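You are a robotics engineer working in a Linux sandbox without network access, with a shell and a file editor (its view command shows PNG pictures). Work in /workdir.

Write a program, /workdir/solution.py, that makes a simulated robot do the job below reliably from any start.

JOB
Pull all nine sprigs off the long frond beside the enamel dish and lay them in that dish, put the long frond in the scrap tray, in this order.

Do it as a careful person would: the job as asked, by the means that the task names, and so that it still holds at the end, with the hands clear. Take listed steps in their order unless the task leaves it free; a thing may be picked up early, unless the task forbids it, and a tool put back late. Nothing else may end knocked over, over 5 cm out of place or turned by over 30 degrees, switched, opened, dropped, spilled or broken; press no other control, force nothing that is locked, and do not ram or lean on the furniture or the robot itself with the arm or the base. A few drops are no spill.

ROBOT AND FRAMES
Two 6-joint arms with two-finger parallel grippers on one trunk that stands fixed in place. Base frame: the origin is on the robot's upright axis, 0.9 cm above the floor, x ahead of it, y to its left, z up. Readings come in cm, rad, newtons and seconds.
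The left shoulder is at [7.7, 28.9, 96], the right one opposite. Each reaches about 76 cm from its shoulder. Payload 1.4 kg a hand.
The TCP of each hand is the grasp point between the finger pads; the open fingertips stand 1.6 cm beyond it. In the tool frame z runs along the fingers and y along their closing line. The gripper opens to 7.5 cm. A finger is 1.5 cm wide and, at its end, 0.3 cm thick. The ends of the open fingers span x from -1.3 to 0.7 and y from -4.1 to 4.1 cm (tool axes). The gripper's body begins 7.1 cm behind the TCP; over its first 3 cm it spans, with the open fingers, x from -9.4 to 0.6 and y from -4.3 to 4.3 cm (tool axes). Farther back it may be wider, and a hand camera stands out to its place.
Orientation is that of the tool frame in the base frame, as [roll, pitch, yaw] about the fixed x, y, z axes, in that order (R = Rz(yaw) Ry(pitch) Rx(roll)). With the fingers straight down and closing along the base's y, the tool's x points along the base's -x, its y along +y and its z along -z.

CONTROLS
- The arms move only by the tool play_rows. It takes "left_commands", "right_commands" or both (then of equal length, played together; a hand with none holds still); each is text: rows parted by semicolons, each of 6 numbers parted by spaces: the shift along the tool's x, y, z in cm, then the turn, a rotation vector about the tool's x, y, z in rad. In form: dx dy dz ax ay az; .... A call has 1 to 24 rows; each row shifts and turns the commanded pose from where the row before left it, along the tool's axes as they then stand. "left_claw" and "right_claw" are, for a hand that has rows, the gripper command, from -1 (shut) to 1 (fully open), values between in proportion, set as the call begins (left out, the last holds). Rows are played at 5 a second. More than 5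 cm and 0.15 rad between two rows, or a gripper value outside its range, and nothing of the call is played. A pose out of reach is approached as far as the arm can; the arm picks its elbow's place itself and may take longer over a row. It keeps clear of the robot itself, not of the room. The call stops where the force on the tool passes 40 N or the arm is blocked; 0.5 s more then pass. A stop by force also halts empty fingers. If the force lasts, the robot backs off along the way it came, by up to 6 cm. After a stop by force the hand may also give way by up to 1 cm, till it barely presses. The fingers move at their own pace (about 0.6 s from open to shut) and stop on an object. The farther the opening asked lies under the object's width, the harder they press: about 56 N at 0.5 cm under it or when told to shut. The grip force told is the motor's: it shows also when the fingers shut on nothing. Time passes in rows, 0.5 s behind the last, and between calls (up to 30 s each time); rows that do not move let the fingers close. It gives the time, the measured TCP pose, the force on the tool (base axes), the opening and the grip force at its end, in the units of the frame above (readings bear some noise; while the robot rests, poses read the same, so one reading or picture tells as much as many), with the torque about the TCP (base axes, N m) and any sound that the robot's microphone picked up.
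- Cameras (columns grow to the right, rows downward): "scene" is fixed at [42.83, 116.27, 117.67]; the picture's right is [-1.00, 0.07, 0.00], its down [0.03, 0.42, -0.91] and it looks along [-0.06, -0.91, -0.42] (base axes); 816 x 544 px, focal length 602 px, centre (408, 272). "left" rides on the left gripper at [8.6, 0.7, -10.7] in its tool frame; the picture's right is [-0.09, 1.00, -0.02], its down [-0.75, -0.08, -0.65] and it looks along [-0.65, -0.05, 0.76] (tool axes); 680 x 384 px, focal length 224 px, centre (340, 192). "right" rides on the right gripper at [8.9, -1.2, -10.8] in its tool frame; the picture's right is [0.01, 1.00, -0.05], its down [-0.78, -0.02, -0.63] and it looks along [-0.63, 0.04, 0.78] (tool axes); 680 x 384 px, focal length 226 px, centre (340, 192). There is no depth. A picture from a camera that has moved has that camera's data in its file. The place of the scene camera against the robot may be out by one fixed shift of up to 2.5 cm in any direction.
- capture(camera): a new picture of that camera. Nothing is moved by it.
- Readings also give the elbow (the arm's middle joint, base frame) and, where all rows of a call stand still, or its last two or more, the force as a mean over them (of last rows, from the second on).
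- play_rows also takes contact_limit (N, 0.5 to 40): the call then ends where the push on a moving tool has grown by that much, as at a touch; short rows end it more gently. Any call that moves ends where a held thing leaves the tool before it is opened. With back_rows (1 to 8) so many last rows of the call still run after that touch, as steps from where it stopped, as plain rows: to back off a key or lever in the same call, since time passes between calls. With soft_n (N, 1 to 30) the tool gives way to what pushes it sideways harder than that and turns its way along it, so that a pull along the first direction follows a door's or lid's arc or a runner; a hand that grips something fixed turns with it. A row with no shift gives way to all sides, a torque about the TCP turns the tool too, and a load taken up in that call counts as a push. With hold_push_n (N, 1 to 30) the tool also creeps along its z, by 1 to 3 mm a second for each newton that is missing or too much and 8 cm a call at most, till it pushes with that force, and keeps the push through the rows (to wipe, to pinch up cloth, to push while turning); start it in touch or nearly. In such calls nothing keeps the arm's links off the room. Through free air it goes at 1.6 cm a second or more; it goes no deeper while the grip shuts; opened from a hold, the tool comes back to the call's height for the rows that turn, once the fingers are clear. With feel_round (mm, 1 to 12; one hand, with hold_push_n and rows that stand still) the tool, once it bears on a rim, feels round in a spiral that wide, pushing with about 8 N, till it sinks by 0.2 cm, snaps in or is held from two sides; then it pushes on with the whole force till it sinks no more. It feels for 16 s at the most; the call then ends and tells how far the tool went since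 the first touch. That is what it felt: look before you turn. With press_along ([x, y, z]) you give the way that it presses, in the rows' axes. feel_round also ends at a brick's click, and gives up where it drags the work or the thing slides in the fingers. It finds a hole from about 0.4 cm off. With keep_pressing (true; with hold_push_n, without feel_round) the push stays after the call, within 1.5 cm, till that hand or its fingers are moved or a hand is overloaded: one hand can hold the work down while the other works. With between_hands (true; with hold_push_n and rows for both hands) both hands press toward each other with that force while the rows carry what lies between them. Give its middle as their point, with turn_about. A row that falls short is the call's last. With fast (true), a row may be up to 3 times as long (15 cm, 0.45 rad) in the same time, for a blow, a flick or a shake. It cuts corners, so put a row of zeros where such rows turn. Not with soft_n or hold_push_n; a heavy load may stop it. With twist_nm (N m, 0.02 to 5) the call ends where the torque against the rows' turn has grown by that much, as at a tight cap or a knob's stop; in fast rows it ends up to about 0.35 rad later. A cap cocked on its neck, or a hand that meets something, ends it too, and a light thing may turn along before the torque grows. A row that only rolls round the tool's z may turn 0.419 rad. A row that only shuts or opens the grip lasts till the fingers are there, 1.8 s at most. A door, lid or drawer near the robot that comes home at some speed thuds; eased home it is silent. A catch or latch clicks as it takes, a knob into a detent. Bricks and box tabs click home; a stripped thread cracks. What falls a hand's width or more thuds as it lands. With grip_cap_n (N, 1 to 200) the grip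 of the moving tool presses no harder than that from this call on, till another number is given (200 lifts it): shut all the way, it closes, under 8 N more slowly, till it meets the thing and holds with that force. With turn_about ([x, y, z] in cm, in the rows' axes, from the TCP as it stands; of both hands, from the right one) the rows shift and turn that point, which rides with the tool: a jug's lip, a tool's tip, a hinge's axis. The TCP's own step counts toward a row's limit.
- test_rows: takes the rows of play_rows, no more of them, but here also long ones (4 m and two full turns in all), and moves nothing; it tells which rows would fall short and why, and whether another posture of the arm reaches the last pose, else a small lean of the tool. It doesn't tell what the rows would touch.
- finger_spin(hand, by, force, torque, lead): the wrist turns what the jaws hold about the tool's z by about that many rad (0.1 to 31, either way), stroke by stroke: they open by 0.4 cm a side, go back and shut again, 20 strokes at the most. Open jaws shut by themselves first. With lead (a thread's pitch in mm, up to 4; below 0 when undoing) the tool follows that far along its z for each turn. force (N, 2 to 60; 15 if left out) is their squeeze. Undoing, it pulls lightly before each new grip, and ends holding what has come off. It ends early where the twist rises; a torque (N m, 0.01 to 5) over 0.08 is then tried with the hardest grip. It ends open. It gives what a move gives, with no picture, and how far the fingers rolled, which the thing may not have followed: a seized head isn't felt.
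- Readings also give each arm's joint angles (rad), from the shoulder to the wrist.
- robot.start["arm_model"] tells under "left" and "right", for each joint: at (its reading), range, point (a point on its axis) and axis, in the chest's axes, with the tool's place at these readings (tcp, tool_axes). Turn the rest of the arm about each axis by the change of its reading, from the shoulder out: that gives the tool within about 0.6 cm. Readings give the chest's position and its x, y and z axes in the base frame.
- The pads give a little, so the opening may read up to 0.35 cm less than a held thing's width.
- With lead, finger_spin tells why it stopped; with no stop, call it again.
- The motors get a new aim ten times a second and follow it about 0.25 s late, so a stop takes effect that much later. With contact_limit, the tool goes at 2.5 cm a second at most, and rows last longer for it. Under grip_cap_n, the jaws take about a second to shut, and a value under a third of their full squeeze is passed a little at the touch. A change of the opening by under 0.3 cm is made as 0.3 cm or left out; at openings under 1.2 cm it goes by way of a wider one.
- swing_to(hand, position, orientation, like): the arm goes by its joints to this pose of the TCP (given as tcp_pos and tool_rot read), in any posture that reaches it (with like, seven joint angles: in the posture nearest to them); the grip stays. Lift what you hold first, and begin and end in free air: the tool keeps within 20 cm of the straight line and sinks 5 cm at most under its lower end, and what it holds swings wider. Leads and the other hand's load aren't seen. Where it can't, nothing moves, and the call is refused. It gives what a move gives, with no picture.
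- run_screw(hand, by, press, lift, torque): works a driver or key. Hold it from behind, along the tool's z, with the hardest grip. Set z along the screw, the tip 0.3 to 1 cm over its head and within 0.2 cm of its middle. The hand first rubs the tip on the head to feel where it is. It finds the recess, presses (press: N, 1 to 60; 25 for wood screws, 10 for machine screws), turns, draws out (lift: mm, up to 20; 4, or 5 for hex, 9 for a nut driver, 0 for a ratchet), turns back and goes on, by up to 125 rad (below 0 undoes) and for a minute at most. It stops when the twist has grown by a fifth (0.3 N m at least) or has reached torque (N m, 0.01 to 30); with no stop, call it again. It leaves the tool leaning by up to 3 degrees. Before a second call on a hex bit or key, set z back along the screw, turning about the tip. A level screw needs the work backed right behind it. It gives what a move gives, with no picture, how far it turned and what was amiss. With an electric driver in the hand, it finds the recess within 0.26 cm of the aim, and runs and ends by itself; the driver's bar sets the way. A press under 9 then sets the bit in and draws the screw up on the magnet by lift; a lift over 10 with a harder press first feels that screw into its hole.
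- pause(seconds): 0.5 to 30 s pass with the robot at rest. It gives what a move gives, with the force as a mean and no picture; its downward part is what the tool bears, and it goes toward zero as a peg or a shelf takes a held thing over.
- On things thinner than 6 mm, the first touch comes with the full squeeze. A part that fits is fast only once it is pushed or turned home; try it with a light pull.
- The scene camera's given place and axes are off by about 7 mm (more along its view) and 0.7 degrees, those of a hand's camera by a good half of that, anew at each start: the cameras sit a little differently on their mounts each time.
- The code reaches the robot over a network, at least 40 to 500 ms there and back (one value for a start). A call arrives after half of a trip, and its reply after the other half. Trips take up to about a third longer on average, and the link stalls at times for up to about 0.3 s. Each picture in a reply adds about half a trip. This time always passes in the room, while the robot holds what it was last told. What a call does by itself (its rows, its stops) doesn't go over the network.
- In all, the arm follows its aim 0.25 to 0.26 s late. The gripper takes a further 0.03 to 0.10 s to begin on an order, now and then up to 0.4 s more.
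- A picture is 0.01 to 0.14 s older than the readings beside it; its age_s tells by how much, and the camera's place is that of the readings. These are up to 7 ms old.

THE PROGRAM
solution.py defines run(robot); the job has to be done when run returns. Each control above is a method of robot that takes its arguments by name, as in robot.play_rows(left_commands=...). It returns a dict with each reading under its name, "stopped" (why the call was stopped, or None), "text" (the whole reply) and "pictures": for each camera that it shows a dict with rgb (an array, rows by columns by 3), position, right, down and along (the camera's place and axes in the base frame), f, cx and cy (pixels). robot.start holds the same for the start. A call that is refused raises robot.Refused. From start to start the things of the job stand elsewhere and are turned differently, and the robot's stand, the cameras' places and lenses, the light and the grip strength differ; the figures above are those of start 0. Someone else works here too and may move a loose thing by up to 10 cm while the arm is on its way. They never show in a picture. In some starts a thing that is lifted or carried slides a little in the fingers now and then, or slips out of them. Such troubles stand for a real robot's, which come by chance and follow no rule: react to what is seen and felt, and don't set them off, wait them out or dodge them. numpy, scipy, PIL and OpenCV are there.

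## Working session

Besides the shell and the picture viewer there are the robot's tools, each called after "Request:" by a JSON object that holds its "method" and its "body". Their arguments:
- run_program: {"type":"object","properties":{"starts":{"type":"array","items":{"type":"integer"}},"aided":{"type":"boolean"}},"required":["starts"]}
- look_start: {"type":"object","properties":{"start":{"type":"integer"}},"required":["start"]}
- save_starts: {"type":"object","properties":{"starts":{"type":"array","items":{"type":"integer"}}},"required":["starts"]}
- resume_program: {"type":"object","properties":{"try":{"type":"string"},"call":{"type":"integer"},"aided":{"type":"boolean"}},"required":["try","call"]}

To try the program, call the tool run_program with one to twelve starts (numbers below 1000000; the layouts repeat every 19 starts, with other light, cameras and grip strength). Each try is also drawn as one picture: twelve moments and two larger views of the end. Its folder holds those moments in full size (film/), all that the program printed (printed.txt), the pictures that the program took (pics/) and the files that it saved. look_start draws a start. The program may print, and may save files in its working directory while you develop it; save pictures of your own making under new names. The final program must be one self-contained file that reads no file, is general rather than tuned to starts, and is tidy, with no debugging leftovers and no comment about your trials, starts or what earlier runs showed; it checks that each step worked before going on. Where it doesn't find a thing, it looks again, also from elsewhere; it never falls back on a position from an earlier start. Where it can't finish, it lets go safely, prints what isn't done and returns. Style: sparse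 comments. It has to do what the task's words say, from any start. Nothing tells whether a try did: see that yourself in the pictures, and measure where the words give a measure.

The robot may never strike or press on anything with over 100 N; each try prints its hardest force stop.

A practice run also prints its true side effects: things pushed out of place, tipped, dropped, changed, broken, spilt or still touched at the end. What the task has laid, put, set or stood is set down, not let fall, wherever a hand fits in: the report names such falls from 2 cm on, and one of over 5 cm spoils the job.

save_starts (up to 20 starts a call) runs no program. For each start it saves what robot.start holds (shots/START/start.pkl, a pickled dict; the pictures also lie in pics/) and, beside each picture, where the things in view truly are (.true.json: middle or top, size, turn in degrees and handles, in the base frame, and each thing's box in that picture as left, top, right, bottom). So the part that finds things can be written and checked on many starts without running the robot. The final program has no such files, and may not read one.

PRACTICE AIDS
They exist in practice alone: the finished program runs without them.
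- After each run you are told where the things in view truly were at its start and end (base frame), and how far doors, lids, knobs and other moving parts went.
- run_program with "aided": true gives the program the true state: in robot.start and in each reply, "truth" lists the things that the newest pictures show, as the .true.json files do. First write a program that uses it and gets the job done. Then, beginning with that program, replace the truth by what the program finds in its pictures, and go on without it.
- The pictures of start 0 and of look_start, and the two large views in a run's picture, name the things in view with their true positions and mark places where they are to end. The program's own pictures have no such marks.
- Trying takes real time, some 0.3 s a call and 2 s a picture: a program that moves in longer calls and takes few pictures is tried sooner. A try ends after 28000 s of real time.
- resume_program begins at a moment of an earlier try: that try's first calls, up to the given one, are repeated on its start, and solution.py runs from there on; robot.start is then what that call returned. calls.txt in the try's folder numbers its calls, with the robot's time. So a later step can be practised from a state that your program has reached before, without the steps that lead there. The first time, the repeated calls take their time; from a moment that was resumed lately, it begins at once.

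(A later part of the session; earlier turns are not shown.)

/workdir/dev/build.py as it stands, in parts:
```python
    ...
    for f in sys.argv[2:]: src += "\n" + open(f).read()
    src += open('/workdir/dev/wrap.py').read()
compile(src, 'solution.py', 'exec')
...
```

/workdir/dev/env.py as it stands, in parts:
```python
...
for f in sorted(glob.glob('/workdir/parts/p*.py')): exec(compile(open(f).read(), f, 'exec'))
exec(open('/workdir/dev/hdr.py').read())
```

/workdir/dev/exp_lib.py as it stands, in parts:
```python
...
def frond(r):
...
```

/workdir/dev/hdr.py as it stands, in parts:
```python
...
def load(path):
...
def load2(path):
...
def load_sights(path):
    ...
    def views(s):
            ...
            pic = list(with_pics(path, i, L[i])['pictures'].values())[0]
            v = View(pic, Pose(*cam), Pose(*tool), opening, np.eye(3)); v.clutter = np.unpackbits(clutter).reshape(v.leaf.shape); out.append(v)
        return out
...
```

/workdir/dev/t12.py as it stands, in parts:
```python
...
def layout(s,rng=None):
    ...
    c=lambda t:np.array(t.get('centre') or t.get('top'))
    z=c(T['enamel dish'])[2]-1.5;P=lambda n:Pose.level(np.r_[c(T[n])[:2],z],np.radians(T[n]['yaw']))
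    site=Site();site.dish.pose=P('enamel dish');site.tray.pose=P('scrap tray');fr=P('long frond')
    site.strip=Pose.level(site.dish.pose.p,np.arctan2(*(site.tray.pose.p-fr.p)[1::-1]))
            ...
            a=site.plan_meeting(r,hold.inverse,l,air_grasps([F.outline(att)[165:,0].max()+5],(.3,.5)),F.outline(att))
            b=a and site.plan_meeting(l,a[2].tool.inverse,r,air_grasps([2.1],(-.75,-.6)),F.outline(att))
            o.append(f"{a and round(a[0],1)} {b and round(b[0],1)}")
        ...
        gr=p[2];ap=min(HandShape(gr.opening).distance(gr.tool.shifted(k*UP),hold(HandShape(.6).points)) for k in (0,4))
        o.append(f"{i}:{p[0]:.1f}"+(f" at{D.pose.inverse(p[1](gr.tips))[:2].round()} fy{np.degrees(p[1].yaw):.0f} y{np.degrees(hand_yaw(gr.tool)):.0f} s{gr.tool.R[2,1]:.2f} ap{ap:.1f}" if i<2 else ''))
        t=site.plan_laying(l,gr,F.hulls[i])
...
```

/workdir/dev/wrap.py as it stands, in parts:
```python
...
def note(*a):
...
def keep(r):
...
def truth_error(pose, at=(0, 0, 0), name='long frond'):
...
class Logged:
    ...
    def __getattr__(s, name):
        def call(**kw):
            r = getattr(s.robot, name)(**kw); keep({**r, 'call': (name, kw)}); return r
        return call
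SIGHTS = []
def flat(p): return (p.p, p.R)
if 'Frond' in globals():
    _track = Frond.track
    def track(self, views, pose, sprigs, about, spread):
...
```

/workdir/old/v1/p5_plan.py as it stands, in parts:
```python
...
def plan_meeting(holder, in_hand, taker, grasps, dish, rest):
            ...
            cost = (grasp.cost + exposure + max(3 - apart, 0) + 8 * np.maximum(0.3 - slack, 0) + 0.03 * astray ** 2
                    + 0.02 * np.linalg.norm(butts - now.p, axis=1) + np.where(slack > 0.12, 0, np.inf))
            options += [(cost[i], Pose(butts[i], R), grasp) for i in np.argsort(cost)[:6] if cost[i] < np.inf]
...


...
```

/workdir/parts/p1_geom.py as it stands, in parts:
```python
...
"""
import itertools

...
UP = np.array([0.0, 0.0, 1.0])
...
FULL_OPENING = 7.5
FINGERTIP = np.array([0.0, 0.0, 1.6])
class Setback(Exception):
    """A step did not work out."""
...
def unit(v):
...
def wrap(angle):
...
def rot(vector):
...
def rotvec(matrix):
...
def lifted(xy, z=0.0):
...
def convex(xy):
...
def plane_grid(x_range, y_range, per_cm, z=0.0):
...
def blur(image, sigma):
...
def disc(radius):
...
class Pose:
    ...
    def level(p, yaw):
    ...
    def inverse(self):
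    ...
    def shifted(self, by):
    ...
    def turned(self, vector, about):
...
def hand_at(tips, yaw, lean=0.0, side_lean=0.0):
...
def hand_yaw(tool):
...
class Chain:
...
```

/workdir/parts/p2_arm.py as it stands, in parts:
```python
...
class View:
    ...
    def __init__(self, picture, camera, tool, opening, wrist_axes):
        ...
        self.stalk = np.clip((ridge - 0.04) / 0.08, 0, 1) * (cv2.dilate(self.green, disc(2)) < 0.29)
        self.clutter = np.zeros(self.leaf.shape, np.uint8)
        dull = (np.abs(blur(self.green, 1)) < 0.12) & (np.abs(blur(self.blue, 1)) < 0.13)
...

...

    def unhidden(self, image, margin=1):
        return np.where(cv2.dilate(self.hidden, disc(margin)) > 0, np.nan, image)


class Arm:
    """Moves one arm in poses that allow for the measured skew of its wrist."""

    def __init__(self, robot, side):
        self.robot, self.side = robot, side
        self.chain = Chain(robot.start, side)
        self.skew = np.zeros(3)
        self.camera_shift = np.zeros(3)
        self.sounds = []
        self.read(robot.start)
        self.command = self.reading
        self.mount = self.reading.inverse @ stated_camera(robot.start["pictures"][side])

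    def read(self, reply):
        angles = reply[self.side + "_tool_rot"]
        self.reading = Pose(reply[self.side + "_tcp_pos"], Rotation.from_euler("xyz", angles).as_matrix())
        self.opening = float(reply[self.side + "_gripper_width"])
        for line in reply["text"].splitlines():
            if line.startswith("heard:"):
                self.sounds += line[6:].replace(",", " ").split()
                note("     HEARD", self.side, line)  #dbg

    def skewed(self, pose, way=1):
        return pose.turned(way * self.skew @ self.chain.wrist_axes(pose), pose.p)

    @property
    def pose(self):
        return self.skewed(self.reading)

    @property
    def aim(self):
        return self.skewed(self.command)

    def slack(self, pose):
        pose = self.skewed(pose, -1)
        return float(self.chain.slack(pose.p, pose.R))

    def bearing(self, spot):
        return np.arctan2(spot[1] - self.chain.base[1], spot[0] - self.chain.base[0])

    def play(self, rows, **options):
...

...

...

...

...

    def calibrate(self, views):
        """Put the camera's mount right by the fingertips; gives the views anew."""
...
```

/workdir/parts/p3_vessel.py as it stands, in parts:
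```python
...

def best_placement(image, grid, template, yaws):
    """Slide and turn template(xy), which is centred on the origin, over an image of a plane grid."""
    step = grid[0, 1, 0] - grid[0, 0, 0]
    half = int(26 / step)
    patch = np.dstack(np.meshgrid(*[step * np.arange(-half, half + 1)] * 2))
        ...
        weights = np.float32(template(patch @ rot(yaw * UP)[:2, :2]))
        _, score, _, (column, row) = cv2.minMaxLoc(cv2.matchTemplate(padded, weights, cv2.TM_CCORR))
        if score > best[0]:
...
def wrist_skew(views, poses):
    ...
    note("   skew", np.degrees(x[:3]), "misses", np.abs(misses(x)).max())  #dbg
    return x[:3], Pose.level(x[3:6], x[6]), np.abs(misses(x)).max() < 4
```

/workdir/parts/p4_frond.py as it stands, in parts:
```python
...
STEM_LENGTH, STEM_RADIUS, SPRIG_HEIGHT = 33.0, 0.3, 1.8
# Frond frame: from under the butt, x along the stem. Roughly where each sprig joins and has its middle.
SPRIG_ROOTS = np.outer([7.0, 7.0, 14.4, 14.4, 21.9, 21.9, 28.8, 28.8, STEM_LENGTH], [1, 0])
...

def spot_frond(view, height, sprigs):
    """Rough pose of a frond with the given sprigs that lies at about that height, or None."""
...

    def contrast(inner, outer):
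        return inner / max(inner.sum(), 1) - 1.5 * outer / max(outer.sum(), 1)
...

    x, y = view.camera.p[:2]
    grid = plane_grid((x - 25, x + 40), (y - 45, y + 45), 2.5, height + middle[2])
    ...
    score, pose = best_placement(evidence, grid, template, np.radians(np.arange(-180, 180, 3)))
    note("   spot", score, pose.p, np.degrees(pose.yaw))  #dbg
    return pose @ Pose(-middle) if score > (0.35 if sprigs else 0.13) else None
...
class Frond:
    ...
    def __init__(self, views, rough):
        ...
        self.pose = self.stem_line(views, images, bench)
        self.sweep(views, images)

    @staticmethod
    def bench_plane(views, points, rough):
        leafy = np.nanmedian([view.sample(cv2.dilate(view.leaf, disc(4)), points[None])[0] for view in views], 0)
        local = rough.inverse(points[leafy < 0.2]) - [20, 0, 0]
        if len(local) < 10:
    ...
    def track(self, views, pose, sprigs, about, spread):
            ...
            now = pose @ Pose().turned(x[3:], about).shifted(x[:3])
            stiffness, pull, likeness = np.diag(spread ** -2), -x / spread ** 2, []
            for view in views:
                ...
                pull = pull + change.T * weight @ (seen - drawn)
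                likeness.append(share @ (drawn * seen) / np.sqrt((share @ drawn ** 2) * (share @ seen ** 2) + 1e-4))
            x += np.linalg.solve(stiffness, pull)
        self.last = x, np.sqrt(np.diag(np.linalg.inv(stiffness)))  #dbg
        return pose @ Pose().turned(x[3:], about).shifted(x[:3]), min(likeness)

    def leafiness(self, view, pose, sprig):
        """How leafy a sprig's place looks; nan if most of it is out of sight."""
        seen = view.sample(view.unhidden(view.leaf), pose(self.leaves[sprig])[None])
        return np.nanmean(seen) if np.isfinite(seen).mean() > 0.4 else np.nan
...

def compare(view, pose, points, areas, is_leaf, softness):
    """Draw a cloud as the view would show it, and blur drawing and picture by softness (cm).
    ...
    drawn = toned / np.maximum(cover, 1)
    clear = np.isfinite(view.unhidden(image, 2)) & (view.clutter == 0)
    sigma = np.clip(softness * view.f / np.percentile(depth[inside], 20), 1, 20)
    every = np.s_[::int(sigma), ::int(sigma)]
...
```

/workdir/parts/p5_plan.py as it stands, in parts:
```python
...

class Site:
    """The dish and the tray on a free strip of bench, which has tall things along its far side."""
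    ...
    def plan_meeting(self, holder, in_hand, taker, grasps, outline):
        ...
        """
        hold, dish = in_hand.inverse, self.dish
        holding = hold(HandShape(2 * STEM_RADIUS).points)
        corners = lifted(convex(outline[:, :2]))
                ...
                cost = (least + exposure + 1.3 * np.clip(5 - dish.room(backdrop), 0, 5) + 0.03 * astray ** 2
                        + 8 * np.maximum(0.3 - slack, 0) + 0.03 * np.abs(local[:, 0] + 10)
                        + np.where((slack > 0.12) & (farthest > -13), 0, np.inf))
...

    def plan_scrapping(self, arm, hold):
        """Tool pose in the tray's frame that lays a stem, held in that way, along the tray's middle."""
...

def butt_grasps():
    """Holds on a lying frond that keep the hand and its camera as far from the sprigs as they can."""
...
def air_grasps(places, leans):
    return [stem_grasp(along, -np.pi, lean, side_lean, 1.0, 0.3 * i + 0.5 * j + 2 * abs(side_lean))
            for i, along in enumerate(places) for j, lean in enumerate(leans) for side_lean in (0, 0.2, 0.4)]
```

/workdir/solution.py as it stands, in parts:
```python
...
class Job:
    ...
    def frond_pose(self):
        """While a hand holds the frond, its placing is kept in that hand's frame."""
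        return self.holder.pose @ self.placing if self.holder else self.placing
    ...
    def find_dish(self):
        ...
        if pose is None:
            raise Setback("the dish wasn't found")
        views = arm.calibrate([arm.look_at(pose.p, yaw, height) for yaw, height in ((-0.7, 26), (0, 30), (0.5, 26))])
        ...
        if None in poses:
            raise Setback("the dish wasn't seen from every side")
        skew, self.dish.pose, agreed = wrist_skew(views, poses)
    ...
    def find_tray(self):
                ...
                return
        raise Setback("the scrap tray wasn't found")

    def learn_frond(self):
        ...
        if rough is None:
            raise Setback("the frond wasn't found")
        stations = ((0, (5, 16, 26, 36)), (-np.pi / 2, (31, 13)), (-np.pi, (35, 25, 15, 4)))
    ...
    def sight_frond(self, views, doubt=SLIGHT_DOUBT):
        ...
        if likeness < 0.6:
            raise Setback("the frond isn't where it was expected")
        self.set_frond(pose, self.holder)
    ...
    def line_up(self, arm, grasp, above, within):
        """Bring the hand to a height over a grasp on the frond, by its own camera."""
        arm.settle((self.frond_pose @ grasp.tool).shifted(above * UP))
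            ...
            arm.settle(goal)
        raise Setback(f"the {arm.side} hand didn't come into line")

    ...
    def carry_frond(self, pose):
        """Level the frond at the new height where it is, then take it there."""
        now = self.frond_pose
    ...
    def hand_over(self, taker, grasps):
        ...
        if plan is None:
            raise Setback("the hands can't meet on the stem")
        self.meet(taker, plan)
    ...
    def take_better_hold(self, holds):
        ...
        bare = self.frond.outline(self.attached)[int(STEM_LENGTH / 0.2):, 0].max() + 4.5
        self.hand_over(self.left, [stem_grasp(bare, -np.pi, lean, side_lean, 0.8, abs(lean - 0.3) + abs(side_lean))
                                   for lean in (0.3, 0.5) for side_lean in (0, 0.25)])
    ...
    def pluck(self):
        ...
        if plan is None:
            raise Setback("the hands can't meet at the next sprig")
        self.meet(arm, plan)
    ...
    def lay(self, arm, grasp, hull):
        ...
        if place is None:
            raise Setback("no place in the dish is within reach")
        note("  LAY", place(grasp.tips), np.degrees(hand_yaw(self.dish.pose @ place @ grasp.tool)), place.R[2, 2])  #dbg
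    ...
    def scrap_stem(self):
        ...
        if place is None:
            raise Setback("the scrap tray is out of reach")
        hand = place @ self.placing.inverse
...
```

```bash
cd /workdir && python3 - <<'E'
p='/workdir/parts/p2_arm.py';s=open(p).read()
a=s.index('class Arm:');b=s.index('    def calibrate(self, views)')
s=s[:a]+'''class Arm:
    """Moves one arm in poses that allow for the measured skew of its wrist."""

    def __init__(self, robot, side):
        self.robot, self.side, self.other = robot, side, None
        self.chain = Chain(robot.start, side)
        self.skew = np.zeros(3)
        self.camera_shift = np.zeros(3)
        self.pops = 0
        self.read(robot.start)
        self.command = self.reading
        self.mount = self.reading.inverse @ stated_camera(robot.start["pictures"][side])

    def read(self, reply):
        angles = reply[self.side + "_tool_rot"]
        self.reading = Pose(reply[self.side + "_tcp_pos"], Rotation.from_euler("xyz", angles).as_matrix())
        self.opening = float(reply[self.side + "_gripper_width"])
        self.pops += sum(line.count("pop") for line in reply["text"].splitlines() if line.startswith("heard:"))

    def skewed(self, pose, way=1):
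        return pose.turned(way * self.skew @ self.chain.wrist_axes(pose), pose.p)

    @property
    def pose(self):
        return self.skewed(self.reading)

    @property
    def aim(self):
        return self.skewed(self.command)

    def slack(self, pose):
        pose = self.skewed(pose, -1)
        return float(self.chain.slack(pose.p, pose.R))

    def bearing(self, spot):
        return np.arctan2(spot[1] - self.chain.base[1], spot[0] - self.chain.base[0])

    def play(self, rows, **options):
        text = "; ".join(" ".join(f"{value:.5f}" for value in row) for row in rows)
        reply = self.robot.play_rows(**{self.side + "_commands": text}, **options)
        self.read(reply)
        self.other.read(reply)
        if reply["stopped"]:
            self.command = self.reading
            raise Setback(f"the {self.side} arm stopped: {reply['stopped']}")

    def move(self, pose, speed=16.0):
        start, goal = self.command, self.skewed(pose, -1)
        turn = 8 * max(np.linalg.norm(rotvec(a.R.T @ b.R)) for a, b in itertools.pairwise(hand_path(start, goal, 8)))
        count = int(np.ceil(max(np.linalg.norm(goal.p - start.p) * 5 / speed, turn / min(0.13, 0.012 * speed), 1)))
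        path = hand_path(start, goal, count)
        rows = [np.r_[(b.p - a.p) @ a.R, rotvec(a.R.T @ b.R)] for a, b in itertools.pairwise(path)]
        for first in range(0, count, 24):
            self.play(rows[first:first + 24])
            self.command = path[min(first + 24, count)]
        if np.linalg.norm(self.reading.p - goal.p) > 1.3: note("     SHORT", self.side, self.reading.p - goal.p, self.slack(pose))  #dbg

    def shift(self, by, speed=6.0):
        self.move(self.aim.shifted(by), speed)

    def settle(self, pose, speed=6.0, within=0.12, tries=3):
        """Go to a pose and work off the lag that the joints' friction leaves."""
        if np.linalg.norm(pose.p - self.pose.p) > 1.5:
            self.move(pose.shifted(0.25 * UP * (pose.p[2] > self.pose.p[2] - 1)), speed)
        for attempt in range(tries):
            miss = pose.p - self.pose.p
            turn = np.linalg.norm(rotvec(self.aim.R.T @ pose.R))
            if np.abs(miss).max() < within and turn < 0.015:
                break
            lead = np.clip(self.aim.p + miss * (0.8 if attempt > 1 else 1) - pose.p, -1.3, 1.3)
            self.move(pose.shifted(lead), speed)

    def touch_down(self, deepest):
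        """Sink in small steps till the hand stops following, then take the push off."""
        held_up = 0
        while self.command.p[2] > deepest - 1.2 and held_up < 2:
            before = self.reading.p[2]
            self.shift(-0.25 * UP)
            stuck = before - self.reading.p[2] < 0.07 and self.reading.p[2] - self.command.p[2] > 0.3
            held_up = held_up + 1 if stuck else 0
        self.shift((self.reading.p[2] - self.command.p[2] - 0.15) * UP)
        note("   touched", held_up == 2, self.reading.p[2] - deepest)  #dbg

    def park(self, height):
        pose = hand_at(lifted(self.chain.base[:2] * [1, 1.3] + [28, 0], height), 0)
        if np.linalg.norm(pose.p - self.pose.p) > 3:
            self.move(pose)

    def open(self, width):
        claw = float(np.clip(2 * width / FULL_OPENING - 1, -1, 1))
        for _ in range(3):
            if abs(self.opening - min(width, FULL_OPENING)) > 0.3:
                self.play([np.zeros(6)], **{self.side + "_claw": claw})

    def grip(self, force):
        for _ in range(4):
            before = self.opening
            self.play([np.zeros(6)] * 2, grip_cap_n=force, **{self.side + "_claw": -1})
            if abs(self.opening - before) < 0.12:
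                break
        return self.opening

    def look(self):
        return self.view(self.robot.capture(camera=self.side)["pictures"][self.side])

'''+s[b:]
s=s.replace("self.clutter = np.zeros(self.leaf.shape, np.uint8)","self.clutter = np.zeros(self.leaf.shape, bool)")
s=s.replace('''    def unhidden(self, image, margin=1):
        return np.where(cv2.dilate(self.hidden, disc(margin)) > 0, np.nan, image)
''','''    def unhidden(self, image, margin=1):
        return np.where(cv2.dilate(self.hidden, disc(margin)) > 0, np.nan, image)

    def uncluttered(self, image, margin=1):
        return np.where(self.clutter, np.nan, self.unhidden(image, margin))
''')
open(p,'w').write(s)

p='/workdir/parts/p4_frond.py';s=open(p).read()
s=s.replace("    clear = np.isfinite(view.unhidden(image, 2)) & (view.clutter == 0)\n","    clear = np.isfinite(view.uncluttered(image, 2))\n")
s=s.replace("seen = view.sample(view.unhidden(view.leaf), pose(self.leaves[sprig])[None])","seen = view.sample(view.uncluttered(view.leaf), pose(self.leaves[sprig])[None])")
s=s.replace('''        self.sweep(views, images)
''','''        self.sweep(views, images)
        cloud = self.cloud(range(len(SPRIG_ROOTS)))
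        note("   learnt likeness", np.array([likeness(*compare(view, self.pose, *cloud, 0.1)[2:]) for view in views]))  #dbg
        if min(likeness(*compare(view, self.pose, *cloud, 0.1)[2:]) for view in views) < 0.75:
            raise Setback("the frond moved while it was looked at")
''')
s=s.replace("stiffness, pull, likeness = np.diag","stiffness, pull, fits = np.diag")
s=s.replace("likeness.append(share @ (drawn * seen) / np.sqrt((share @ drawn ** 2) * (share @ seen ** 2) + 1e-4))","fits.append(likeness(drawn, seen, share))").replace("min(likeness)\n","min(fits)\n")
s=s.replace('''def compare(view''','''def likeness(drawn, seen, share):
    return share @ (drawn * seen) / np.sqrt((share @ drawn ** 2) * (share @ seen ** 2) + 1e-4)


def compare(view''')
a=s.index('def spot_frond');b=s.index('    def contrast')
s=s[:a]+'''def spot_frond(view, near, sprigs):
    """Rough pose of a frond with the given sprigs that lies somewhere round a spot on the bench, or None."""
    middle = np.array([STEM_LENGTH / 2, 0, SPRIG_HEIGHT / 3])

'''+s[b:]
a=s.index('    x, y = view.camera.p[:2]');b=s.index('    note("   spot"')
s=s[:a]+'''    grid = near + plane_grid((-32, 32), (-42, 42), 2.5, middle[2])
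    evidence = view.sample(blur(np.dstack([view.leaf, view.stalk]) * ~view.clutter[..., None], 1), grid)
    favour = 1 / (1 + (np.linalg.norm(grid - near, axis=-1) / 28) ** 4)
    score, pose = best_placement(evidence, grid, template, np.radians(np.arange(-180, 180, 3)), favour)
'''+s[b:]
open(p,'w').write(s)

p='/workdir/parts/p3_vessel.py';s=open(p).read()
s=s.replace("def best_placement(image, grid, template, yaws):","def best_placement(image, grid, template, yaws, favour=1.0):")
s=s.replace("cv2.minMaxLoc(cv2.matchTemplate(padded, weights, cv2.TM_CCORR))","cv2.minMaxLoc(favour * cv2.matchTemplate(padded, weights, cv2.TM_CCORR))").replace("half = int(26 / step)","half = int(28 / step)")
open(p,'w').write(s)

p='/workdir/parts/p5_plan.py';s=open(p).read()
s=s.replace("0.03 * np.abs(local[:, 0] + 10)","0.02 * np.linalg.norm(butts - now.p, axis=1)")
s=s.replace("        hold, dish = in_hand.inverse, self.dish\n","        hold, now, dish = in_hand.inverse, holder.pose @ in_hand, self.dish\n")
a=s.index('    def plan_scrapping');b=s.index('def butt_grasps')
tail=s[b:].replace("lean, side_lean, 1.0,","lean, side_lean, 0.8,")
s=s[:a]+'''    def plan_rest(self, arm, hold):
        """Pose for a held frond over the strip, as far back from the dish as is needed or can be reached."""
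        for back, yaw in itertools.product(range(43, 10, -2), (0, -0.15, -0.3, -0.45)):
            along = self.strip.inverse(self.dish.pose.p)[0] - back
            pose = self.strip @ Pose.level([along, 1, CARRY_HEIGHT], yaw) @ Pose([-14, 0, 0])
            if arm.slack(pose @ hold) > 0.08:
                return pose
        raise Setback("the frond can't be drawn back from the dish")

    def plan_scrapping(self, arm, hold):
        """Tool pose in the tray's frame that lays a stem, held in that way, along the tray's middle."""
        for roll in sorted(np.arange(-0.7, 0.71, 0.1), key=abs):
            tool = Pose((self.tray.floor + STEM_RADIUS) * UP, rot([roll, 0, 0])) @ upright(hold)
            tool = tool.shifted(max(self.tray.floor + 0.3 - tool(FINGERTIP)[2], 0) * UP)
            if arm.slack(self.tray.pose @ tool) > 0.12 and self.is_clear(self.tray.pose @ tool, 1.0):
                return tool
        return None

    def resting_pose(self, pose):
        """How a bare stem comes to lie there on the bench, the dish and the tray."""
        along = np.linspace(-STEM_LENGTH / 2, STEM_LENGTH / 2, 67)
        middle = Pose.level(lifted(pose(STEM_MIDDLE)[:2], self.strip.p[2]), pose.yaw)
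        support = np.zeros(len(along))
        for vessel, filling in ((self.dish, 1.5), (self.tray, 0)):
            distance = vessel.edge_distance((vessel.pose.inverse @ middle)(np.outer(along, [1, 0, 0])))
            support += np.where(distance < -0.7, vessel.floor + filling, vessel.height * (distance < 0))
        height, slope = min(((support - slope * along).max(), slope) for slope in np.linspace(-0.25, 0.25, 51))
        return middle @ Pose(height * UP, rot([0, -slope, 0])) @ Pose([-STEM_LENGTH / 2, 0, 0])
'''
tail+='''

def middle_grasps():
    return [stem_grasp(STEM_LENGTH / 2 + off, yaw, lean, side_lean, 0, 0.2 * abs(off) - lean + 3 * abs(side_lean))
            for off, yaw, lean, side_lean
            in itertools.product((0, -4, 4, 8), (0, -np.pi), (0, 0.15, 0.3), (0, -0.13, 0.13, -0.26, 0.26))]


def upright(hold):
    """A hold about the stem's middle, with the hand facing along x and not leaning aside."""
    R = rot(np.pi * (hold.R[1, 1] < 0) * UP) @ rot([-np.arctan(hold.R[2, 1] / hold.R[1, 1]), 0, 0])
    return Pose(-R @ STEM_MIDDLE, R) @ hold


'''
s=s.replace("class Site:",tail+"class Site:")
open(p,'w').write(s)
p='/workdir/parts/p4_frond.py';s=open(p).read()
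s=s.replace("# Frond frame: from","STEM_MIDDLE = np.array([STEM_LENGTH / 2, 0, STEM_RADIUS])\n# Frond frame: from")
open(p,'w').write(s)
E
cat > parts/p6_job.py <<'E'
# ---------------------------------------------------------------- the job

SPRIG_GRIP, FIRST_STEM_GRIP, STEM_GRIP = 2.5, 7, 45
# How far the frond may be from its expected pose: along, across, up; roll, pitch, yaw.
SLIGHT_DOUBT = (0.8, 0.8, 0.5, 0.05, 0.03, 0.04)
WIDE_DOUBT = (2.0, 2.0, 2.0, 0.15, 0.1, 0.1)
MOST_STEPS, MOST_SETBACKS_IN_A_ROW = 70, 5


class Job:
    def __init__(self, robot):
        self.left, self.right = Arm(robot, "left"), Arm(robot, "right")
        self.left.other, self.right.other = self.right, self.left
        self.site = Site()
        self.dish, self.tray = self.site.dish, self.site.tray
        self.frond = self.holder = self.placing = self.load = None
        self.attached = list(range(len(SPRIG_ROOTS)))
        self.laid = self.setbacks = 0
        self.located = self.gathered = False

    @property
    def bench(self):
        return self.dish.pose.p[2]

    @property
    def frond_pose(self):
        """While a hand holds the frond, its placing is kept in that hand's frame."""
        return self.holder.pose @ self.placing if self.holder else self.placing

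    @property
    def scrapped(self):
        if self.holder or not (self.gathered and self.located):
            return False
        ends = (self.tray.pose.inverse @ self.placing)([[0, 0, 0], [STEM_LENGTH, 0, 0]])
        return self.tray.edge_distance(ends).max() < 0 and ends[:, 2].max() < self.tray.height / 2

    def set_frond(self, pose, holder):
        self.holder, self.placing = holder, holder.pose.inverse @ pose if holder else pose

    def check_hold(self):
        if self.holder and self.holder.opening < 0.1:
            self.set_frond(self.frond_pose, None)
            raise Setback("the frond slipped out of the hand")

    # ---- finding things

    def find_dish(self):
        arm, heights = self.left, (71, 73, 75, 77, 79)
        pose = None if self.setbacks else self.dish.find(arm.look(), heights)
        for y in (10, 35, -10):
            pose = pose or self.dish.find(arm.look_at([45, y, 75], 0, 36), heights)
        if pose is None:
            raise Setback("the dish wasn't found")
        views = arm.calibrate([arm.look_at(pose.p, yaw, height + 2 * self.setbacks)
                               for yaw, height in ((-0.7, 26), (0, 30), (0.5, 26))])
        poses = [self.dish.find(view, heights) for view in views]
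        if None in poses:
            raise Setback("the dish wasn't seen from every side")
        skew, self.dish.pose = wrist_skew(views, poses)
        arm.skew = arm.skew + skew
        note("dish", truth_error(self.dish.pose, name="enamel dish"))  #dbg

    def find_tray(self):
        arm, height = self.left, 30 + 2 * self.setbacks
        for beyond in (41, 52, 30):
            self.tray.pose = self.tray.find(arm.look_at(self.dish.pose.p + [0, beyond, 0], 0, height + 3), [self.bench])
            if self.tray.pose and self.tray.follow(arm.look_at(self.tray.pose.p, self.tray.pose.yaw - np.pi / 2, height)):
                note("tray", truth_error(self.tray.pose, name="scrap tray"))  #dbg
                return
        self.tray.pose = None
        raise Setback("the scrap tray wasn't found")

    def search_frond(self, near):
        """Rough pose of the lying frond, and the arm that looks at it."""
        for aside in (0, -13, 13, -30, 30):
            spot = lifted(near[:2] + [0, aside], self.bench)
            arm = self.left if spot[1] > 0 and self.frond else self.right
            if abs(arm.other.pose.p[1] - spot[1]) < 35:
                arm.other.park(self.bench + 20)
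            view = arm.look_at(spot, 0, 30 + 2 * self.setbacks, 0.4)
            if self.frond:
                (self.tray if spot[1] > self.dish.pose.p[1] + 20 else self.dish).follow(view)
            self.dish.mark_clutter(view)
            rough = spot_frond(view, spot, self.attached)
            if rough:
                return rough, arm
        raise Setback("the frond wasn't found")

    def learn_frond(self):
        rough, arm = self.search_frond(self.dish.pose.p - [0, 40, 0])
        middle = rough([18, 0, 0])
        rough = spot_frond(arm.look_at(middle, rough.yaw - 1.0, 28), middle, self.attached)
        if rough is None:
            raise Setback("the frond wasn't found")
        stations = ((0, (5, 16, 26, 36)), (-np.pi / 2, (31, 13)), (-np.pi, (35, 25, 15, 4)))
        views = [arm.look_at(rough([along, 0, 0]), rough.yaw + turn, 20, 0.4)
                 for turn, places in stations for along in places]
        self.frond = Frond(arm.calibrate(views), rough)
        arm.skew = arm.skew + self.frond.skew
        self.set_frond(self.frond.pose, None)
        self.located = True
        row = self.tray.pose.p - middle
        self.site.strip = Pose.level(self.dish.pose.p, np.arctan2(row[1], row[0]))
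        note("learnt", truth_error(self.frond.pose))  #dbg

    def locate_frond(self):
        rough, arm = self.search_frond(self.placing(STEM_MIDDLE))
        if not self.attached and rough.R[:, 0] @ self.placing.R[:, 0] < 0:
            rough = rough.turned(np.pi * UP, rough(STEM_MIDDLE))
        self.placing = rough
        view = arm.look_at(rough(STEM_MIDDLE), rough.yaw % np.pi - np.pi / 2, 26)
        for _ in range(2):
            self.sight_frond(view, WIDE_DOUBT)
            if not self.attached:
                self.placing = self.site.resting_pose(self.placing)
        self.count_sprigs(view)
        self.located = True
        note("located", truth_error(self.placing), "in tray frame", (self.tray.pose.inverse @ self.placing)([[0, 0, 0], [33, 0, 0]]).ravel(), "tray", truth_error(self.tray.pose, name="scrap tray"))  #dbg

    def sight_frond(self, view, doubt=SLIGHT_DOUBT):
        self.check_hold()
        self.dish.mark_clutter(view)
        about = self.placing.inverse(FINGERTIP) if self.holder else STEM_MIDDLE
        if not self.attached:
            doubt = np.multiply(doubt, [1, 1, 0.02, 0.02, 0.02, 1])
        pose, fit = self.frond.track([view], self.frond_pose, self.attached, about, doubt)
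        note("    sight", fit, "x", self.frond.last[0][:3], np.degrees(self.frond.last[0][3:]).round(1), truth_error(pose), "tilt", np.degrees(pose.R[2, :2]).round(1))  #dbg
        if fit < 0.6:
            raise Setback("the frond isn't where it was expected")
        self.set_frond(pose, self.holder)

    def count_sprigs(self, view):
        leafiness = [self.frond.leafiness(view, self.frond_pose, sprig) for sprig in range(len(SPRIG_ROOTS))]
        note("   leafiness", np.array(leafiness))  #dbg
        before = self.attached  #dbg
        self.attached = [sprig for sprig, leafy in enumerate(leafiness)
                         if leafy > 0.5 or (sprig in self.attached and not leafy < 0.15)]
        if before != self.attached: note("ATTACHED", before, "->", self.attached, np.array(leafiness))  #dbg

    def follow_dish(self, arm, view):
        """Keep up with the dish; if it has gone from the picture, look from higher up."""
        if not self.dish.follow(view):
            for aside in (0, 12, -12):
                if self.dish.follow(arm.look_at(self.dish.pose.p + [0, aside, 0], 0, 28)):
                    raise Setback("the dish was moved")
            raise Setback("the dish wasn't found")

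    def survey(self):
        """Draw the frond back, and look over it and the dish from above."""
        self.draw_back()
        view = self.left.look_at(self.dish.pose([-15, 1, 0]), self.site.strip.yaw - 1.7, 33, 0.44)
        self.follow_dish(self.left, view)
        self.dish.take_stock(view)
        try:
            self.sight_frond(view)
        except Setback:
            self.check_hold()
            if self.setbacks < 1 and self.attached:
                self.sight_frond(self.holder.look(), WIDE_DOUBT)
                self.sight_frond(view)
            elif len(self.attached) > 2:
                raise
        self.count_sprigs(view)
        return view

    # ---- handling the frond

    def line_up(self, arm, grasp, above, within):
        """Bring the hand to a height over a grasp on the frond, by its own camera."""
        goal = (self.frond_pose @ grasp.tool).shifted(above * UP)
        for _ in range(5):
            arm.settle(goal, within=0.8 * within)
            self.sight_frond(arm.look())
            goal = (self.frond_pose @ grasp.tool).shifted(above * UP)
            miss = goal.inverse(arm.pose(FINGERTIP)) - FINGERTIP
            note("   line_up", above, miss, np.degrees(rotvec(goal.R.T @ arm.pose.R)).round(1))  #dbg
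            if abs(miss[1]) < within and np.linalg.norm(miss) < 2.5 * within:
                return goal
        raise Setback(f"the {arm.side} hand didn't come into line")

    def close_in(self, arm, grasp, above=0.0):
        arm.settle(self.line_up(arm, grasp, 3.0, 0.6), within=0.2, tries=2)
        self.line_up(arm, grasp, above, 0.15)

    def grip_stem(self, arm):
        pose = self.frond_pose
        if not 0.1 < arm.grip(FIRST_STEM_GRIP) < 1.0:
            raise Setback(f"the {arm.side} hand missed the stem")
        note("   width", arm.opening)  #dbg
        return pose

    def pick_up_frond(self):
        pose, self.located = self.frond_pose, False
        options = [(grasp.cost + 10, self.right, grasp) for grasp in butt_grasps()]
        if not self.attached:
            options += [(grasp.cost + 5 * (not self.site.is_clear((pose @ grasp.tool).shifted(UP), grasp.opening)),
                         self.left, grasp) for grasp in middle_grasps() if self.left.slack(pose @ grasp.tool) > 0
                        and self.site.plan_scrapping(self.left, grasp.tool)]
        options = [(cost, arm, grasp) for cost, arm, grasp in options if arm.slack(pose @ grasp.tool) > 0.04]
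        if not options:
            raise Setback("the frond is out of reach")
        _, arm, grasp = min(options, key=lambda option: option[0])
        note("pick", arm.side, grasp.tips, grasp.tool.R[:, 2])  #dbg
        if np.linalg.norm(arm.other.pose.p - pose(grasp.tips)) < 45:
            arm.other.park(self.bench + 20)
        arm.move((pose @ grasp.tool).shifted(6 * UP))
        arm.open(grasp.opening)
        self.close_in(arm, grasp, 0.4)
        arm.touch_down((self.frond_pose @ grasp.tool).p[2] - 0.6)
        self.set_frond(self.grip_stem(arm), arm)
        tip_up = -0.03 * bool(self.attached) * pose.R[:, 1]
        arm.move(arm.aim.turned(tip_up, arm.aim(FINGERTIP)).shifted(1.5 * UP), 3)
        arm.grip(STEM_GRIP)
        arm.shift(max(self.bench + CARRY_HEIGHT - self.frond_pose(grasp.tips * [1, 0, 0])[2], 0) * UP)
        self.sight_frond(arm.look())

    def carry_frond(self, pose):
        """Level the frond at the new height where it is, then take it there."""
        now, hold = self.frond_pose, self.placing.inverse
        if now([[0, 0, 0], [STEM_LENGTH, 8, 0], [STEM_LENGTH, -8, 0]])[:, 2].min() < pose.p[2] - 0.8:
            self.holder.settle(Pose.level(lifted(now.p[:2], pose.p[2]), now.yaw) @ hold, within=0.4, tries=2)
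        self.holder.settle(pose @ hold, 12, within=0.3, tries=2)

    def draw_back(self):
        if self.holder is self.right:
            rest = self.site.plan_rest(self.holder, self.placing.inverse)
            if np.linalg.norm(rest.p - self.frond_pose.p) > 4:
                self.carry_frond(rest)

    def plan_meeting(self, grasps):
        outline = self.frond.outline(self.attached)
        return self.site.plan_meeting(self.holder, self.placing, self.holder.other, grasps, outline)

    def meet(self, pose, grasp):
        """Bring the frond to a pose and the free hand round the grasp; who makes room goes first."""
        arm = self.holder.other
        note("MEET", arm.side, self.attached[-1:], "cost", grasp.cost, "at", self.dish.pose.inverse(pose(grasp.tips)), np.degrees(pose.yaw), "tips", grasp.tips, np.degrees(hand_yaw(grasp.tool)), grasp.tool.R[2, :2], "w", grasp.width, grasp.opening)  #dbg
        nearing = ((pose @ self.placing.inverse).p - self.holder.pose.p) @ (arm.pose.p - self.holder.pose.p) > 0
        if not nearing:
            self.carry_frond(pose)
        arm.move((pose @ grasp.tool).shifted(5 * UP))
        arm.open(grasp.opening)
        if nearing:
            self.carry_frond(pose)
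        self.close_in(arm, grasp)

    def hand_over(self, grasps):
        giver, taker = self.holder, self.holder.other
        plan = self.plan_meeting(grasps)
        if plan is None:
            raise Setback("the hands can't meet on the stem")
        self.meet(*plan[1:])
        taker.shift(-0.7 * min(self.setbacks, 2) * UP) if self.setbacks else None
        pose = self.grip_stem(taker)
        taker.grip(STEM_GRIP)
        self.set_frond(pose, taker)
        giver.open(3)
        giver.shift(8 * np.sign((giver.pose.p - taker.pose.p) @ pose.R[:, 0]) * pose.R[:, 0] + 7 * UP, 8)

    def take_butt_back(self):
        self.hand_over(air_grasps([2.1], (-0.85, -0.7, -0.55)))

    # ---- sprigs

    def pluck(self):
        self.survey()
        if not self.attached:
            return
        arm, sprig = self.left, self.attached[-1]
        hull, others = self.frond.hulls[sprig], self.frond.outline(self.attached[:-1])
        plan = self.plan_meeting(edge_grasps(hull, self.frond.leaves[sprig].mean(0)[:2], others, (0, -0.15, 0.15, -0.3, 0.3)))
        note("plan", sprig, plan and plan[0])  #dbg
        steep_hold = self.placing.R[2, 0] < 0.6
        if sprig < 6 and steep_hold and (plan is None or plan[0] > 12):
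            bare = max(self.frond.hulls[i][:, 0].max() for i in self.attached) + 5
            return self.hand_over(air_grasps([min(bare + more, STEM_LENGTH - 1.5) for more in (0, 3)], (0.3, 0.5)))
        if plan is None:
            raise Setback("the hands can't meet at the next sprig")
        _, pose, grasp = plan
        self.meet(pose, grasp)
        pops = arm.pops
        away = self.frond_pose.R @ unit([1, 0.5 * np.sign(SPRIG_MIDDLES[sprig, 1]), 0])
        self.attached.remove(sprig)
        if arm.grip(SPRIG_GRIP) < 0.5:
            raise Setback("the fingers shut on no sprig")
        width = arm.opening  #dbg
        self.load = arm, grasp, hull
        arm.shift(0.6 * away + 1.7 * UP, 4)
        arm.shift(2.2 * away + 1.6 * UP, 4)
        if arm.pops == pops:
            arm.shift(1.5 * away + 1.5 * UP, 4)
        note("   width", width, arm.opening)  #dbg

    def lay(self):
        arm, grasp, hull = self.load

        def check_load():
            if arm.opening < 0.3:
                self.load = None
                raise Setback("a sprig slipped out of the hand")

        check_load()
        self.draw_back()
        place = self.site.plan_laying(arm, grasp, hull)
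        if place is None:
            raise Setback("no place in the dish is within reach")
        note("  LAY", place(FINGERTIP), np.degrees(hand_yaw(self.dish.pose @ place)), place.R[2, 2])  #dbg
        planned = self.dish.pose @ place
        arm.move(Pose(lifted(planned.p[:2], self.bench + 8), planned.R), 12)
        arm.settle(planned.shifted(3.3 * UP), within=0.6)
        self.follow_dish(arm, arm.look())
        tool = self.dish.pose @ place
        if np.linalg.norm(tool.p - planned.p) > 2.5:
            raise Setback("the dish was moved")
        arm.settle(tool.shifted(3.3 * UP), within=0.35, tries=2)
        arm.settle(tool, within=0.3, tries=1)
        check_load()
        note("   release", arm.pose.p - tool.p, arm.opening)  #dbg
        self.load = None
        self.laid += 1
        arm.open(max(arm.opening + 1.0, grasp.width + 0.4))
        arm.shift(7 * UP, 8)

    def gather(self):
        """Look for a sprig that has come to lie outside the dish, and pick it up."""
        if self.holder is self.left:
            self.bring_stem()
        arm = self.holder.other
        views = [self.survey()] if arm is self.left else []
        if self.attached:
            return
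        missing = self.laid < len(SPRIG_ROOTS)
        places = (-42, -20, 0) if missing or not views else ()
        looks = (arm.look_at(self.site.strip([along, 0, 0]), 0, 28, 0.42) for along in places)
        strays = (self.site.stray_leaves(view, 62 if missing else 22) for view in itertools.chain(views, looks))
        leaves = next((leaves for leaves in strays if leaves is not None), None)
        if leaves is None:
            self.gathered = True
        elif not self.pick_up_sprig(arm, leaves):
            if arm is self.right:
                raise Setback("a loose sprig is out of reach")
            self.take_stem_over()

    def pick_up_sprig(self, arm, leaves):
        """False if the arm can't reach it."""
        bench = Pose(self.bench * UP)
        rim = self.dish.pose(self.dish.edge)
        grasp = None
        for height in (10, 4.5, 4.5):
            hull, middle = convex(leaves[:, :2]), leaves[:, :2].mean(0)
            grasps = edge_grasps(hull, middle, rim, (0, -0.15, 0.15)) or edge_grasps(hull, middle, rim[:0])
            note("STRAY", arm.side, self.dish.pose.inverse(leaves.mean(0)), len(leaves), len(grasps))  #dbg
            grasps.sort(key=lambda way: way.cost + (3 * np.abs(way.tool.R - grasp.tool.R).max() if grasp else 0))
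            grasp = next((way for way in grasps if arm.slack(bench @ way.tool) > 0.06
                          and self.site.is_clear((bench @ way.tool).shifted(3 * UP), way.opening)), None)
            if grasp is None:
                return False
            arm.open(grasp.opening)
            arm.settle((bench @ grasp.tool).shifted(height * UP), 12, within=0.3)
            leaves = self.site.stray_leaves(arm.look(), 5, lifted(middle, self.bench))
            if leaves is None:
                raise Setback("a loose sprig went out of sight")
        tool = bench @ grasp.tool
        on_rim = self.dish.edge_distance(self.dish.pose.inverse(tool.p)) < 2.5
        arm.settle(tool.shifted((3.5 if on_rim else 1.2) * UP), within=0.3, tries=1)
        arm.touch_down(tool.p[2])
        if arm.grip(SPRIG_GRIP) < 0.5:
            raise Setback("the fingers shut on no sprig")
        self.load = arm, grasp, hull
        self.laid -= self.laid == len(SPRIG_ROOTS)
        arm.shift((self.bench + 8 - arm.pose.p[2]) * UP)
        return True

    # ---- the stem

    def take_stem_over(self):
        grasps = air_grasps((STEM_LENGTH / 2, STEM_LENGTH / 2 + 3), (0.3, 0.15, 0.45))
        self.hand_over([grasp for grasp in grasps if self.site.plan_scrapping(self.left, grasp.tool)])

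    def bring_stem(self):
        """Carry the stem to where the camera sees the tray's near end; gives the tool's pose in the tray."""
        arm, hold, strip = self.left, self.placing.inverse, self.site.strip
        place = self.site.plan_scrapping(arm, hold)
        if place is None:
            raise Setback("the scrap tray is out of reach")
        self.right.park(self.bench + 20)
        short = self.tray.pose @ place.shifted([-14, 0, 4.3])
        if np.linalg.norm(short.p - arm.pose.p) > 3:
            arm.settle(Pose(lifted(arm.pose.p[:2], short.p[2]), arm.aim.R), within=0.4, tries=2)
        if hand_yaw(short) - hand_yaw(arm.pose) > 1.8:
            across = strip @ Pose.level([strip.inverse(short.p)[0] - 10, 4, 0], -np.pi / 2) @ upright(hold)
            arm.move(Pose(lifted(across.p[:2], short.p[2] + 0.4), across.R), 12)
        arm.settle(short, 10, within=0.6, tries=1)
        return place

    def scrap_stem(self):
        arm, place = self.left, self.bring_stem()
        planned = self.tray.pose @ place
        if not self.tray.follow(arm.look()):
            self.tray.follow(arm.look_at(self.tray.pose([-6, 0, 0]), self.tray.pose.yaw - 1.0, 34))
            raise Setback("the scrap tray wasn't where it was expected")
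        note("tray", truth_error(self.tray.pose, name="scrap tray"), "stem", truth_error(self.frond_pose))  #dbg
        tool = self.tray.pose @ place
        if np.linalg.norm(tool.p - planned.p) > 3:
            raise Setback("the scrap tray was moved")
        arm.settle(tool.shifted(3.5 * UP), 10, within=0.25)
        arm.settle(tool.shifted(0.4 * UP), within=0.3, tries=1)
        arm.touch_down(tool.p[2] - 0.3)
        note("stem", truth_error(self.frond_pose))  #dbg
        self.set_frond(self.frond_pose, None)
        arm.open(2.0)
        arm.shift(8 * UP, 8)

    # ---- the order of work

    def next_step(self):
        if self.frond is None:
            return self.learn_frond if self.tray.pose else self.find_tray if self.dish.pose else self.find_dish
        if self.load:
            return self.lay
        if self.holder is None:
            return self.pick_up_frond if self.located else self.locate_frond
        if self.attached:
            return self.pluck if self.holder is self.right else self.take_butt_back
        if not self.gathered:
            return self.gather
        return self.scrap_stem if self.holder is self.left else self.take_stem_over

    def back_off(self):
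        for arm in (self.left, self.right):
            laden = self.load and self.load[0] is arm
            rise = self.bench + (8 if laden else 14) - arm.pose.p[2] if self.dish.pose else 0
            if arm is not self.holder and rise > 1:
                if not laden:
                    arm.open(max(arm.opening, 2.5))
                arm.shift(rise * UP, 8)

    def work(self):
        for _ in range(MOST_STEPS):
            try:
                self.check_hold()
                if self.setbacks:
                    self.back_off()
                note("==", self.next_step().__name__)  #dbg
                self.next_step()()
                self.setbacks = 0
            except Setback as setback:
                note("SETBACK", setback)  #dbg
                self.setbacks += 1
                if self.setbacks > MOST_SETBACKS_IN_A_ROW:
                    raise
            if self.scrapped:
                return
        raise Setback("too many steps had to be repeated")

    def let_go(self):
        """Set down whatever the hands hold, and take them clear."""
        for arm in {self.holder, self.load and self.load[0]} - {None}:
            arm.shift(min(self.bench + 5.5 - arm.pose.p[2], 0) * UP)
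            arm.touch_down(self.bench + 2)
            arm.open(arm.opening + 1.5)
        self.holder = self.load = None
        self.back_off()


def run(robot):
    job = Job(robot)
    STATE["job"] = job  #dbg
    try:
        job.work()
    except (Setback, robot.Refused) as trouble:
        note("FAILED", trouble)  #dbg
        sprigs = "" if job.gathered else "not all sprigs are in the dish, and "
        print(f"Not done: {sprigs}the frond isn't in the scrap tray ({trouble}).")
        with contextlib.suppress(Setback, robot.Refused):
            job.let_go()
E
sed -i 's/^import itertools$/import contextlib\nimport itertools/' parts/p1_geom.py
python3 - <<'E'
p='/workdir/parts/p3_vessel.py';s=open(p).read()
s=s.replace("    return x[:3], Pose.level(x[3:6], x[6]), np.abs(misses(x)).max() < 4","    if np.abs(misses(x)).max() > 4:\n        raise Setback(\"the sightings of the dish don't agree\")\n    return x[:3], Pose.level(x[3:6], x[6])")
open(p,'w').write(s)
p='/workdir/dev/wrap.py';s=open(p).read()
s=s.replace("keep({**r, 'call': (name, kw)}); return r","""keep({**r, 'call': (name, kw)})
            for line in r['text'].splitlines():
                if line.startswith('heard'): note('     HEARD', name, line)
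            for side in ('left', 'right'):
                if r.get(side + '_gripper_width', 0) > 1.0 and r.get(side + '_gripper_force', 0) > 6: note('     FORCE', side, r[side + '_gripper_width'], r[side + '_gripper_force'])
            return r""")
open(p,'w').write(s)
p='/workdir/dev/hdr.py';s=open(p).read()
s=s.replace("v.clutter = np.unpackbits(clutter).reshape(v.leaf.shape)","v.clutter = np.unpackbits(clutter).reshape(v.leaf.shape) > 0")
open(p,'w').write(s)
p='/workdir/dev/t12.py';s=open(p).read()
s=s.replace("(-.75,-.6)","(-.85,-.7,-.55)").replace('''if i<2 else \'\'))''','''if i<2 else \'\')+(f" rest{D.pose.inverse(site.plan_rest(r,hold)([33,0,0]))[:2].round()}" if i in (0,8) else \'\'))''')
open(p,'w').write(s)
E
python3 dev/t12.py 0 4 11 12 1 17 8 2 3 9 10 14 | sed -e 's/| [3-7]:[0-9.]* //g'; python3 - <<'E'
exec(open('/workdir/dev/env.py').read())
L=load2('/workdir/runs/011_start7');print(L[77]['text']);print(L[82]['text'], list(L[82]))
E
```

```text
0 hold 2.1 [-0.3  -0.04 -0.95] | 8:2.1 rest[-24.   1.] | REGRIP(None) | 1.3 0.4 | 2:3.4 | 1:3.6 at[-9.  4.] fy95 y-111 s-0.15 ap2.7 | 0:3.9 at[-10.  -4.] fy95 y-80 s-0.15 ap2.8 rest[-26.  -7.] | stem ((1.7), ([-18.,   0.]), ([ 0.3 ,  0.  , -0.96])) 9s
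4 hold 2.1 [-0.52 -0.03 -0.85] | 8:2.2 rest[-24.  -3.] | REGRIP(None) | 2.1 0.5 | 2:4.2 | 1:3.9 at[-10.   0.] fy91 y-110 s-0.15 ap3.1 | 0:6.5 at[-10.  -4.] fy79 y-78 s-0.30 ap3.2 rest[-22. -11.] | stem ((3.7), ([-18.,   2.]), ([ 0.43, -0.  , -0.9 ])) 10s
11 hold 2.1 [-0.39 -0.04 -0.92] | 8:2.8 rest[-24.   2.] | REGRIP(None) | 1.1 0.5 | 2:4.6 | 1:7.3 at[-39.   6.] fy79 y-110 s-0.15 ap3.1 | 0:7.2 at[-26.  -0.] fy97 y-66 s-0.15 ap3.0 rest[-24.   2.] | stem ((0.9), ([-22.,   2.]), ([ 0.3 , -0.37, -0.88])) 16s
12 hold 2.1 [-0.34 -0.   -0.94] | 8:2.1 rest[-24.   1.] | REGRIP(None) | 1.3 0.5 | 2:3.4 | 1:3.7 at[-9.  4.] fy95 y-111 s-0.15 ap2.7 | 0:3.9 at[-10.  -4.] fy89 y-80 s-0.15 ap2.8 rest[-25.  -4.] | stem ((1.7), ([-20.,   2.]), ([ 0.3 ,  0.  , -0.96])) 9s
1 hold 2.1 [ 0.52  0.   -0.85] | 8:1.9 rest[-24.  -2.] | 2:3.1 | 1:8.1 at[-11.   5.] fy117 y88 s0.30 ap1.8 | 0:8.1 at[-10.  -4.] fy93 y-79 s-0.30 ap1.6 rest[-24.  -2.] | stem ((1.1), ([-18.,   5.]), ([ 0.3 ,  0.  , -0.96])) 7s
17 hold 2.1 [ 0.2   0.   -0.98] | 8:1.8 rest[-24.   1.] | 2:3.7 | REGRIP(None) | 1.3 0.3 | 1:3.3 at[-10.   3.] fy98 y-111 s-0.15 ap2.7 | 0:3.1 at[-9. -2.] fy122 y128 s0.00 ap3.5 rest[-24.  -1.] | stem ((0.5), ([-20.,   0.]), ([ 0.3 ,  0.  , -0.96])) 6s
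8 hold 2.1 [ 0.05  0.   -1.  ] | 8:2.1 rest[-24.   1.] | 2:8.5 | REGRIP(None) | None None | 1 NONE | stem ((4.0), ([-24.,   0.]), ([ 0.43,  0.  , -0.9 ])) 6s
2 hold 2.1 [ 0.43  0.   -0.9 ] | 8:2.0 rest[-24.  -0.] | 2:3.1 | REGRIP(None) | 0.7 0.4 | 1:3.8 at[-10.   4.] fy100 y-111 s-0.15 ap2.7 | 0:3.9 at[-11.  -6.] fy100 y-73 s-0.15 ap2.6 rest[-24.  -3.] | stem ((0.7), ([-21.,  -2.]), ([ 0.3 ,  0.  , -0.96])) 9s
3 hold 2.1 [ 0.52  0.   -0.85] | 8:2.0 rest[-24.   1.] | 2:3.2 | 1:9.1 at[-10.   6.] fy94 y-88 s-0.30 ap1.6 | 0:10.1 at[-11.   2.] fy124 y128 s0.00 ap1.0 rest[-24.   1.] | stem ((1.0), ([-18.,   6.]), ([ 0.3 ,  0.  , -0.96])) 8s
9 hold 2.1 [ 0.52  0.   -0.85] | 8:1.9 rest[-24.  -3.] | 2:3.1 | 1:8.8 at[-11.   6.] fy112 y-88 s-0.30 ap1.6 | 0:8.9 at[-11.  -6.] fy100 y-79 s-0.30 ap1.6 rest[-24.  -3.] | stem ((0.7), ([-24.,  -3.]), ([ 0.3 ,  0.  , -0.96])) 8s
10 hold 2.1 [ 0.52  0.   -0.85] | 8:1.8 rest[-24.   2.] | 2:2.7 | 1:8.4 at[-10.   6.] fy110 y-88 s-0.30 ap1.6 | 0:9.2 at[-10.  -2.] fy122 y128 s0.00 ap1.0 rest[-24.   2.] | stem ((0.4), ([-20.,   1.]), ([ 0.3 ,  0.  , -0.96])) 4s
14 hold 2.1 [ 0.52  0.   -0.85] | 8:1.9 rest[-24.   5.] | 2:3.2 | 1:8.7 at[-10.   6.] fy97 y-88 s-0.30 ap1.6 | 0:10.1 at[-10.   1.] fy115 y128 s0.00 ap1.0 rest[-24.   5.] | stem ((0.8), ([-20.,   6.]), ([ 0.3 ,  0.  , -0.96])) 7s
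t: 119.5
left_tcp_pos: [43.48, 9.35, 83.5]
left_tool_rot: [3.103, 0.302, 1.356]
left_contact_force: [0.2, 0.0, -0.1]
left_torque: [-0.04, 0.0, -0.02]
left_gripper_width: 3.66
left_gripper_force: 4.9
left_joint angles: [0.49, 0.632, 0.0, 1.557, 0.831, 1.292, -1.271]
left_elbow: [21.5, 21.69, 117.3]
right_tcp_pos: [46.79, -26.85, 82.21]
right_tool_rot: [3.128, -0.551, 1.684]
right_contact_force: [1.0, -0.4, -0.6]
right_torque: [-0.04, 0.0, 0.0]
right_gripper_width: 0.42
right_gripper_force: 60.4
right_joint angles: [-0.216, 0.862, 0.0, 1.436, 1.025, 1.045, 1.196]
right_elbow: [27.5, -34.72, 113.2]
left joints allow a turn about the tool's z of: [0.698, -3.491]
chest position: [-0.02, -0.0, 96.02]
chest axes: [[1.0, 0.0, 0.0], [0.0, 1.0, 0.0], [0.0, 0.0, 1.0]]
heard: pop
taken ['stopped', 'text', 'taken', 'truth', 'pictures', 'call']
```

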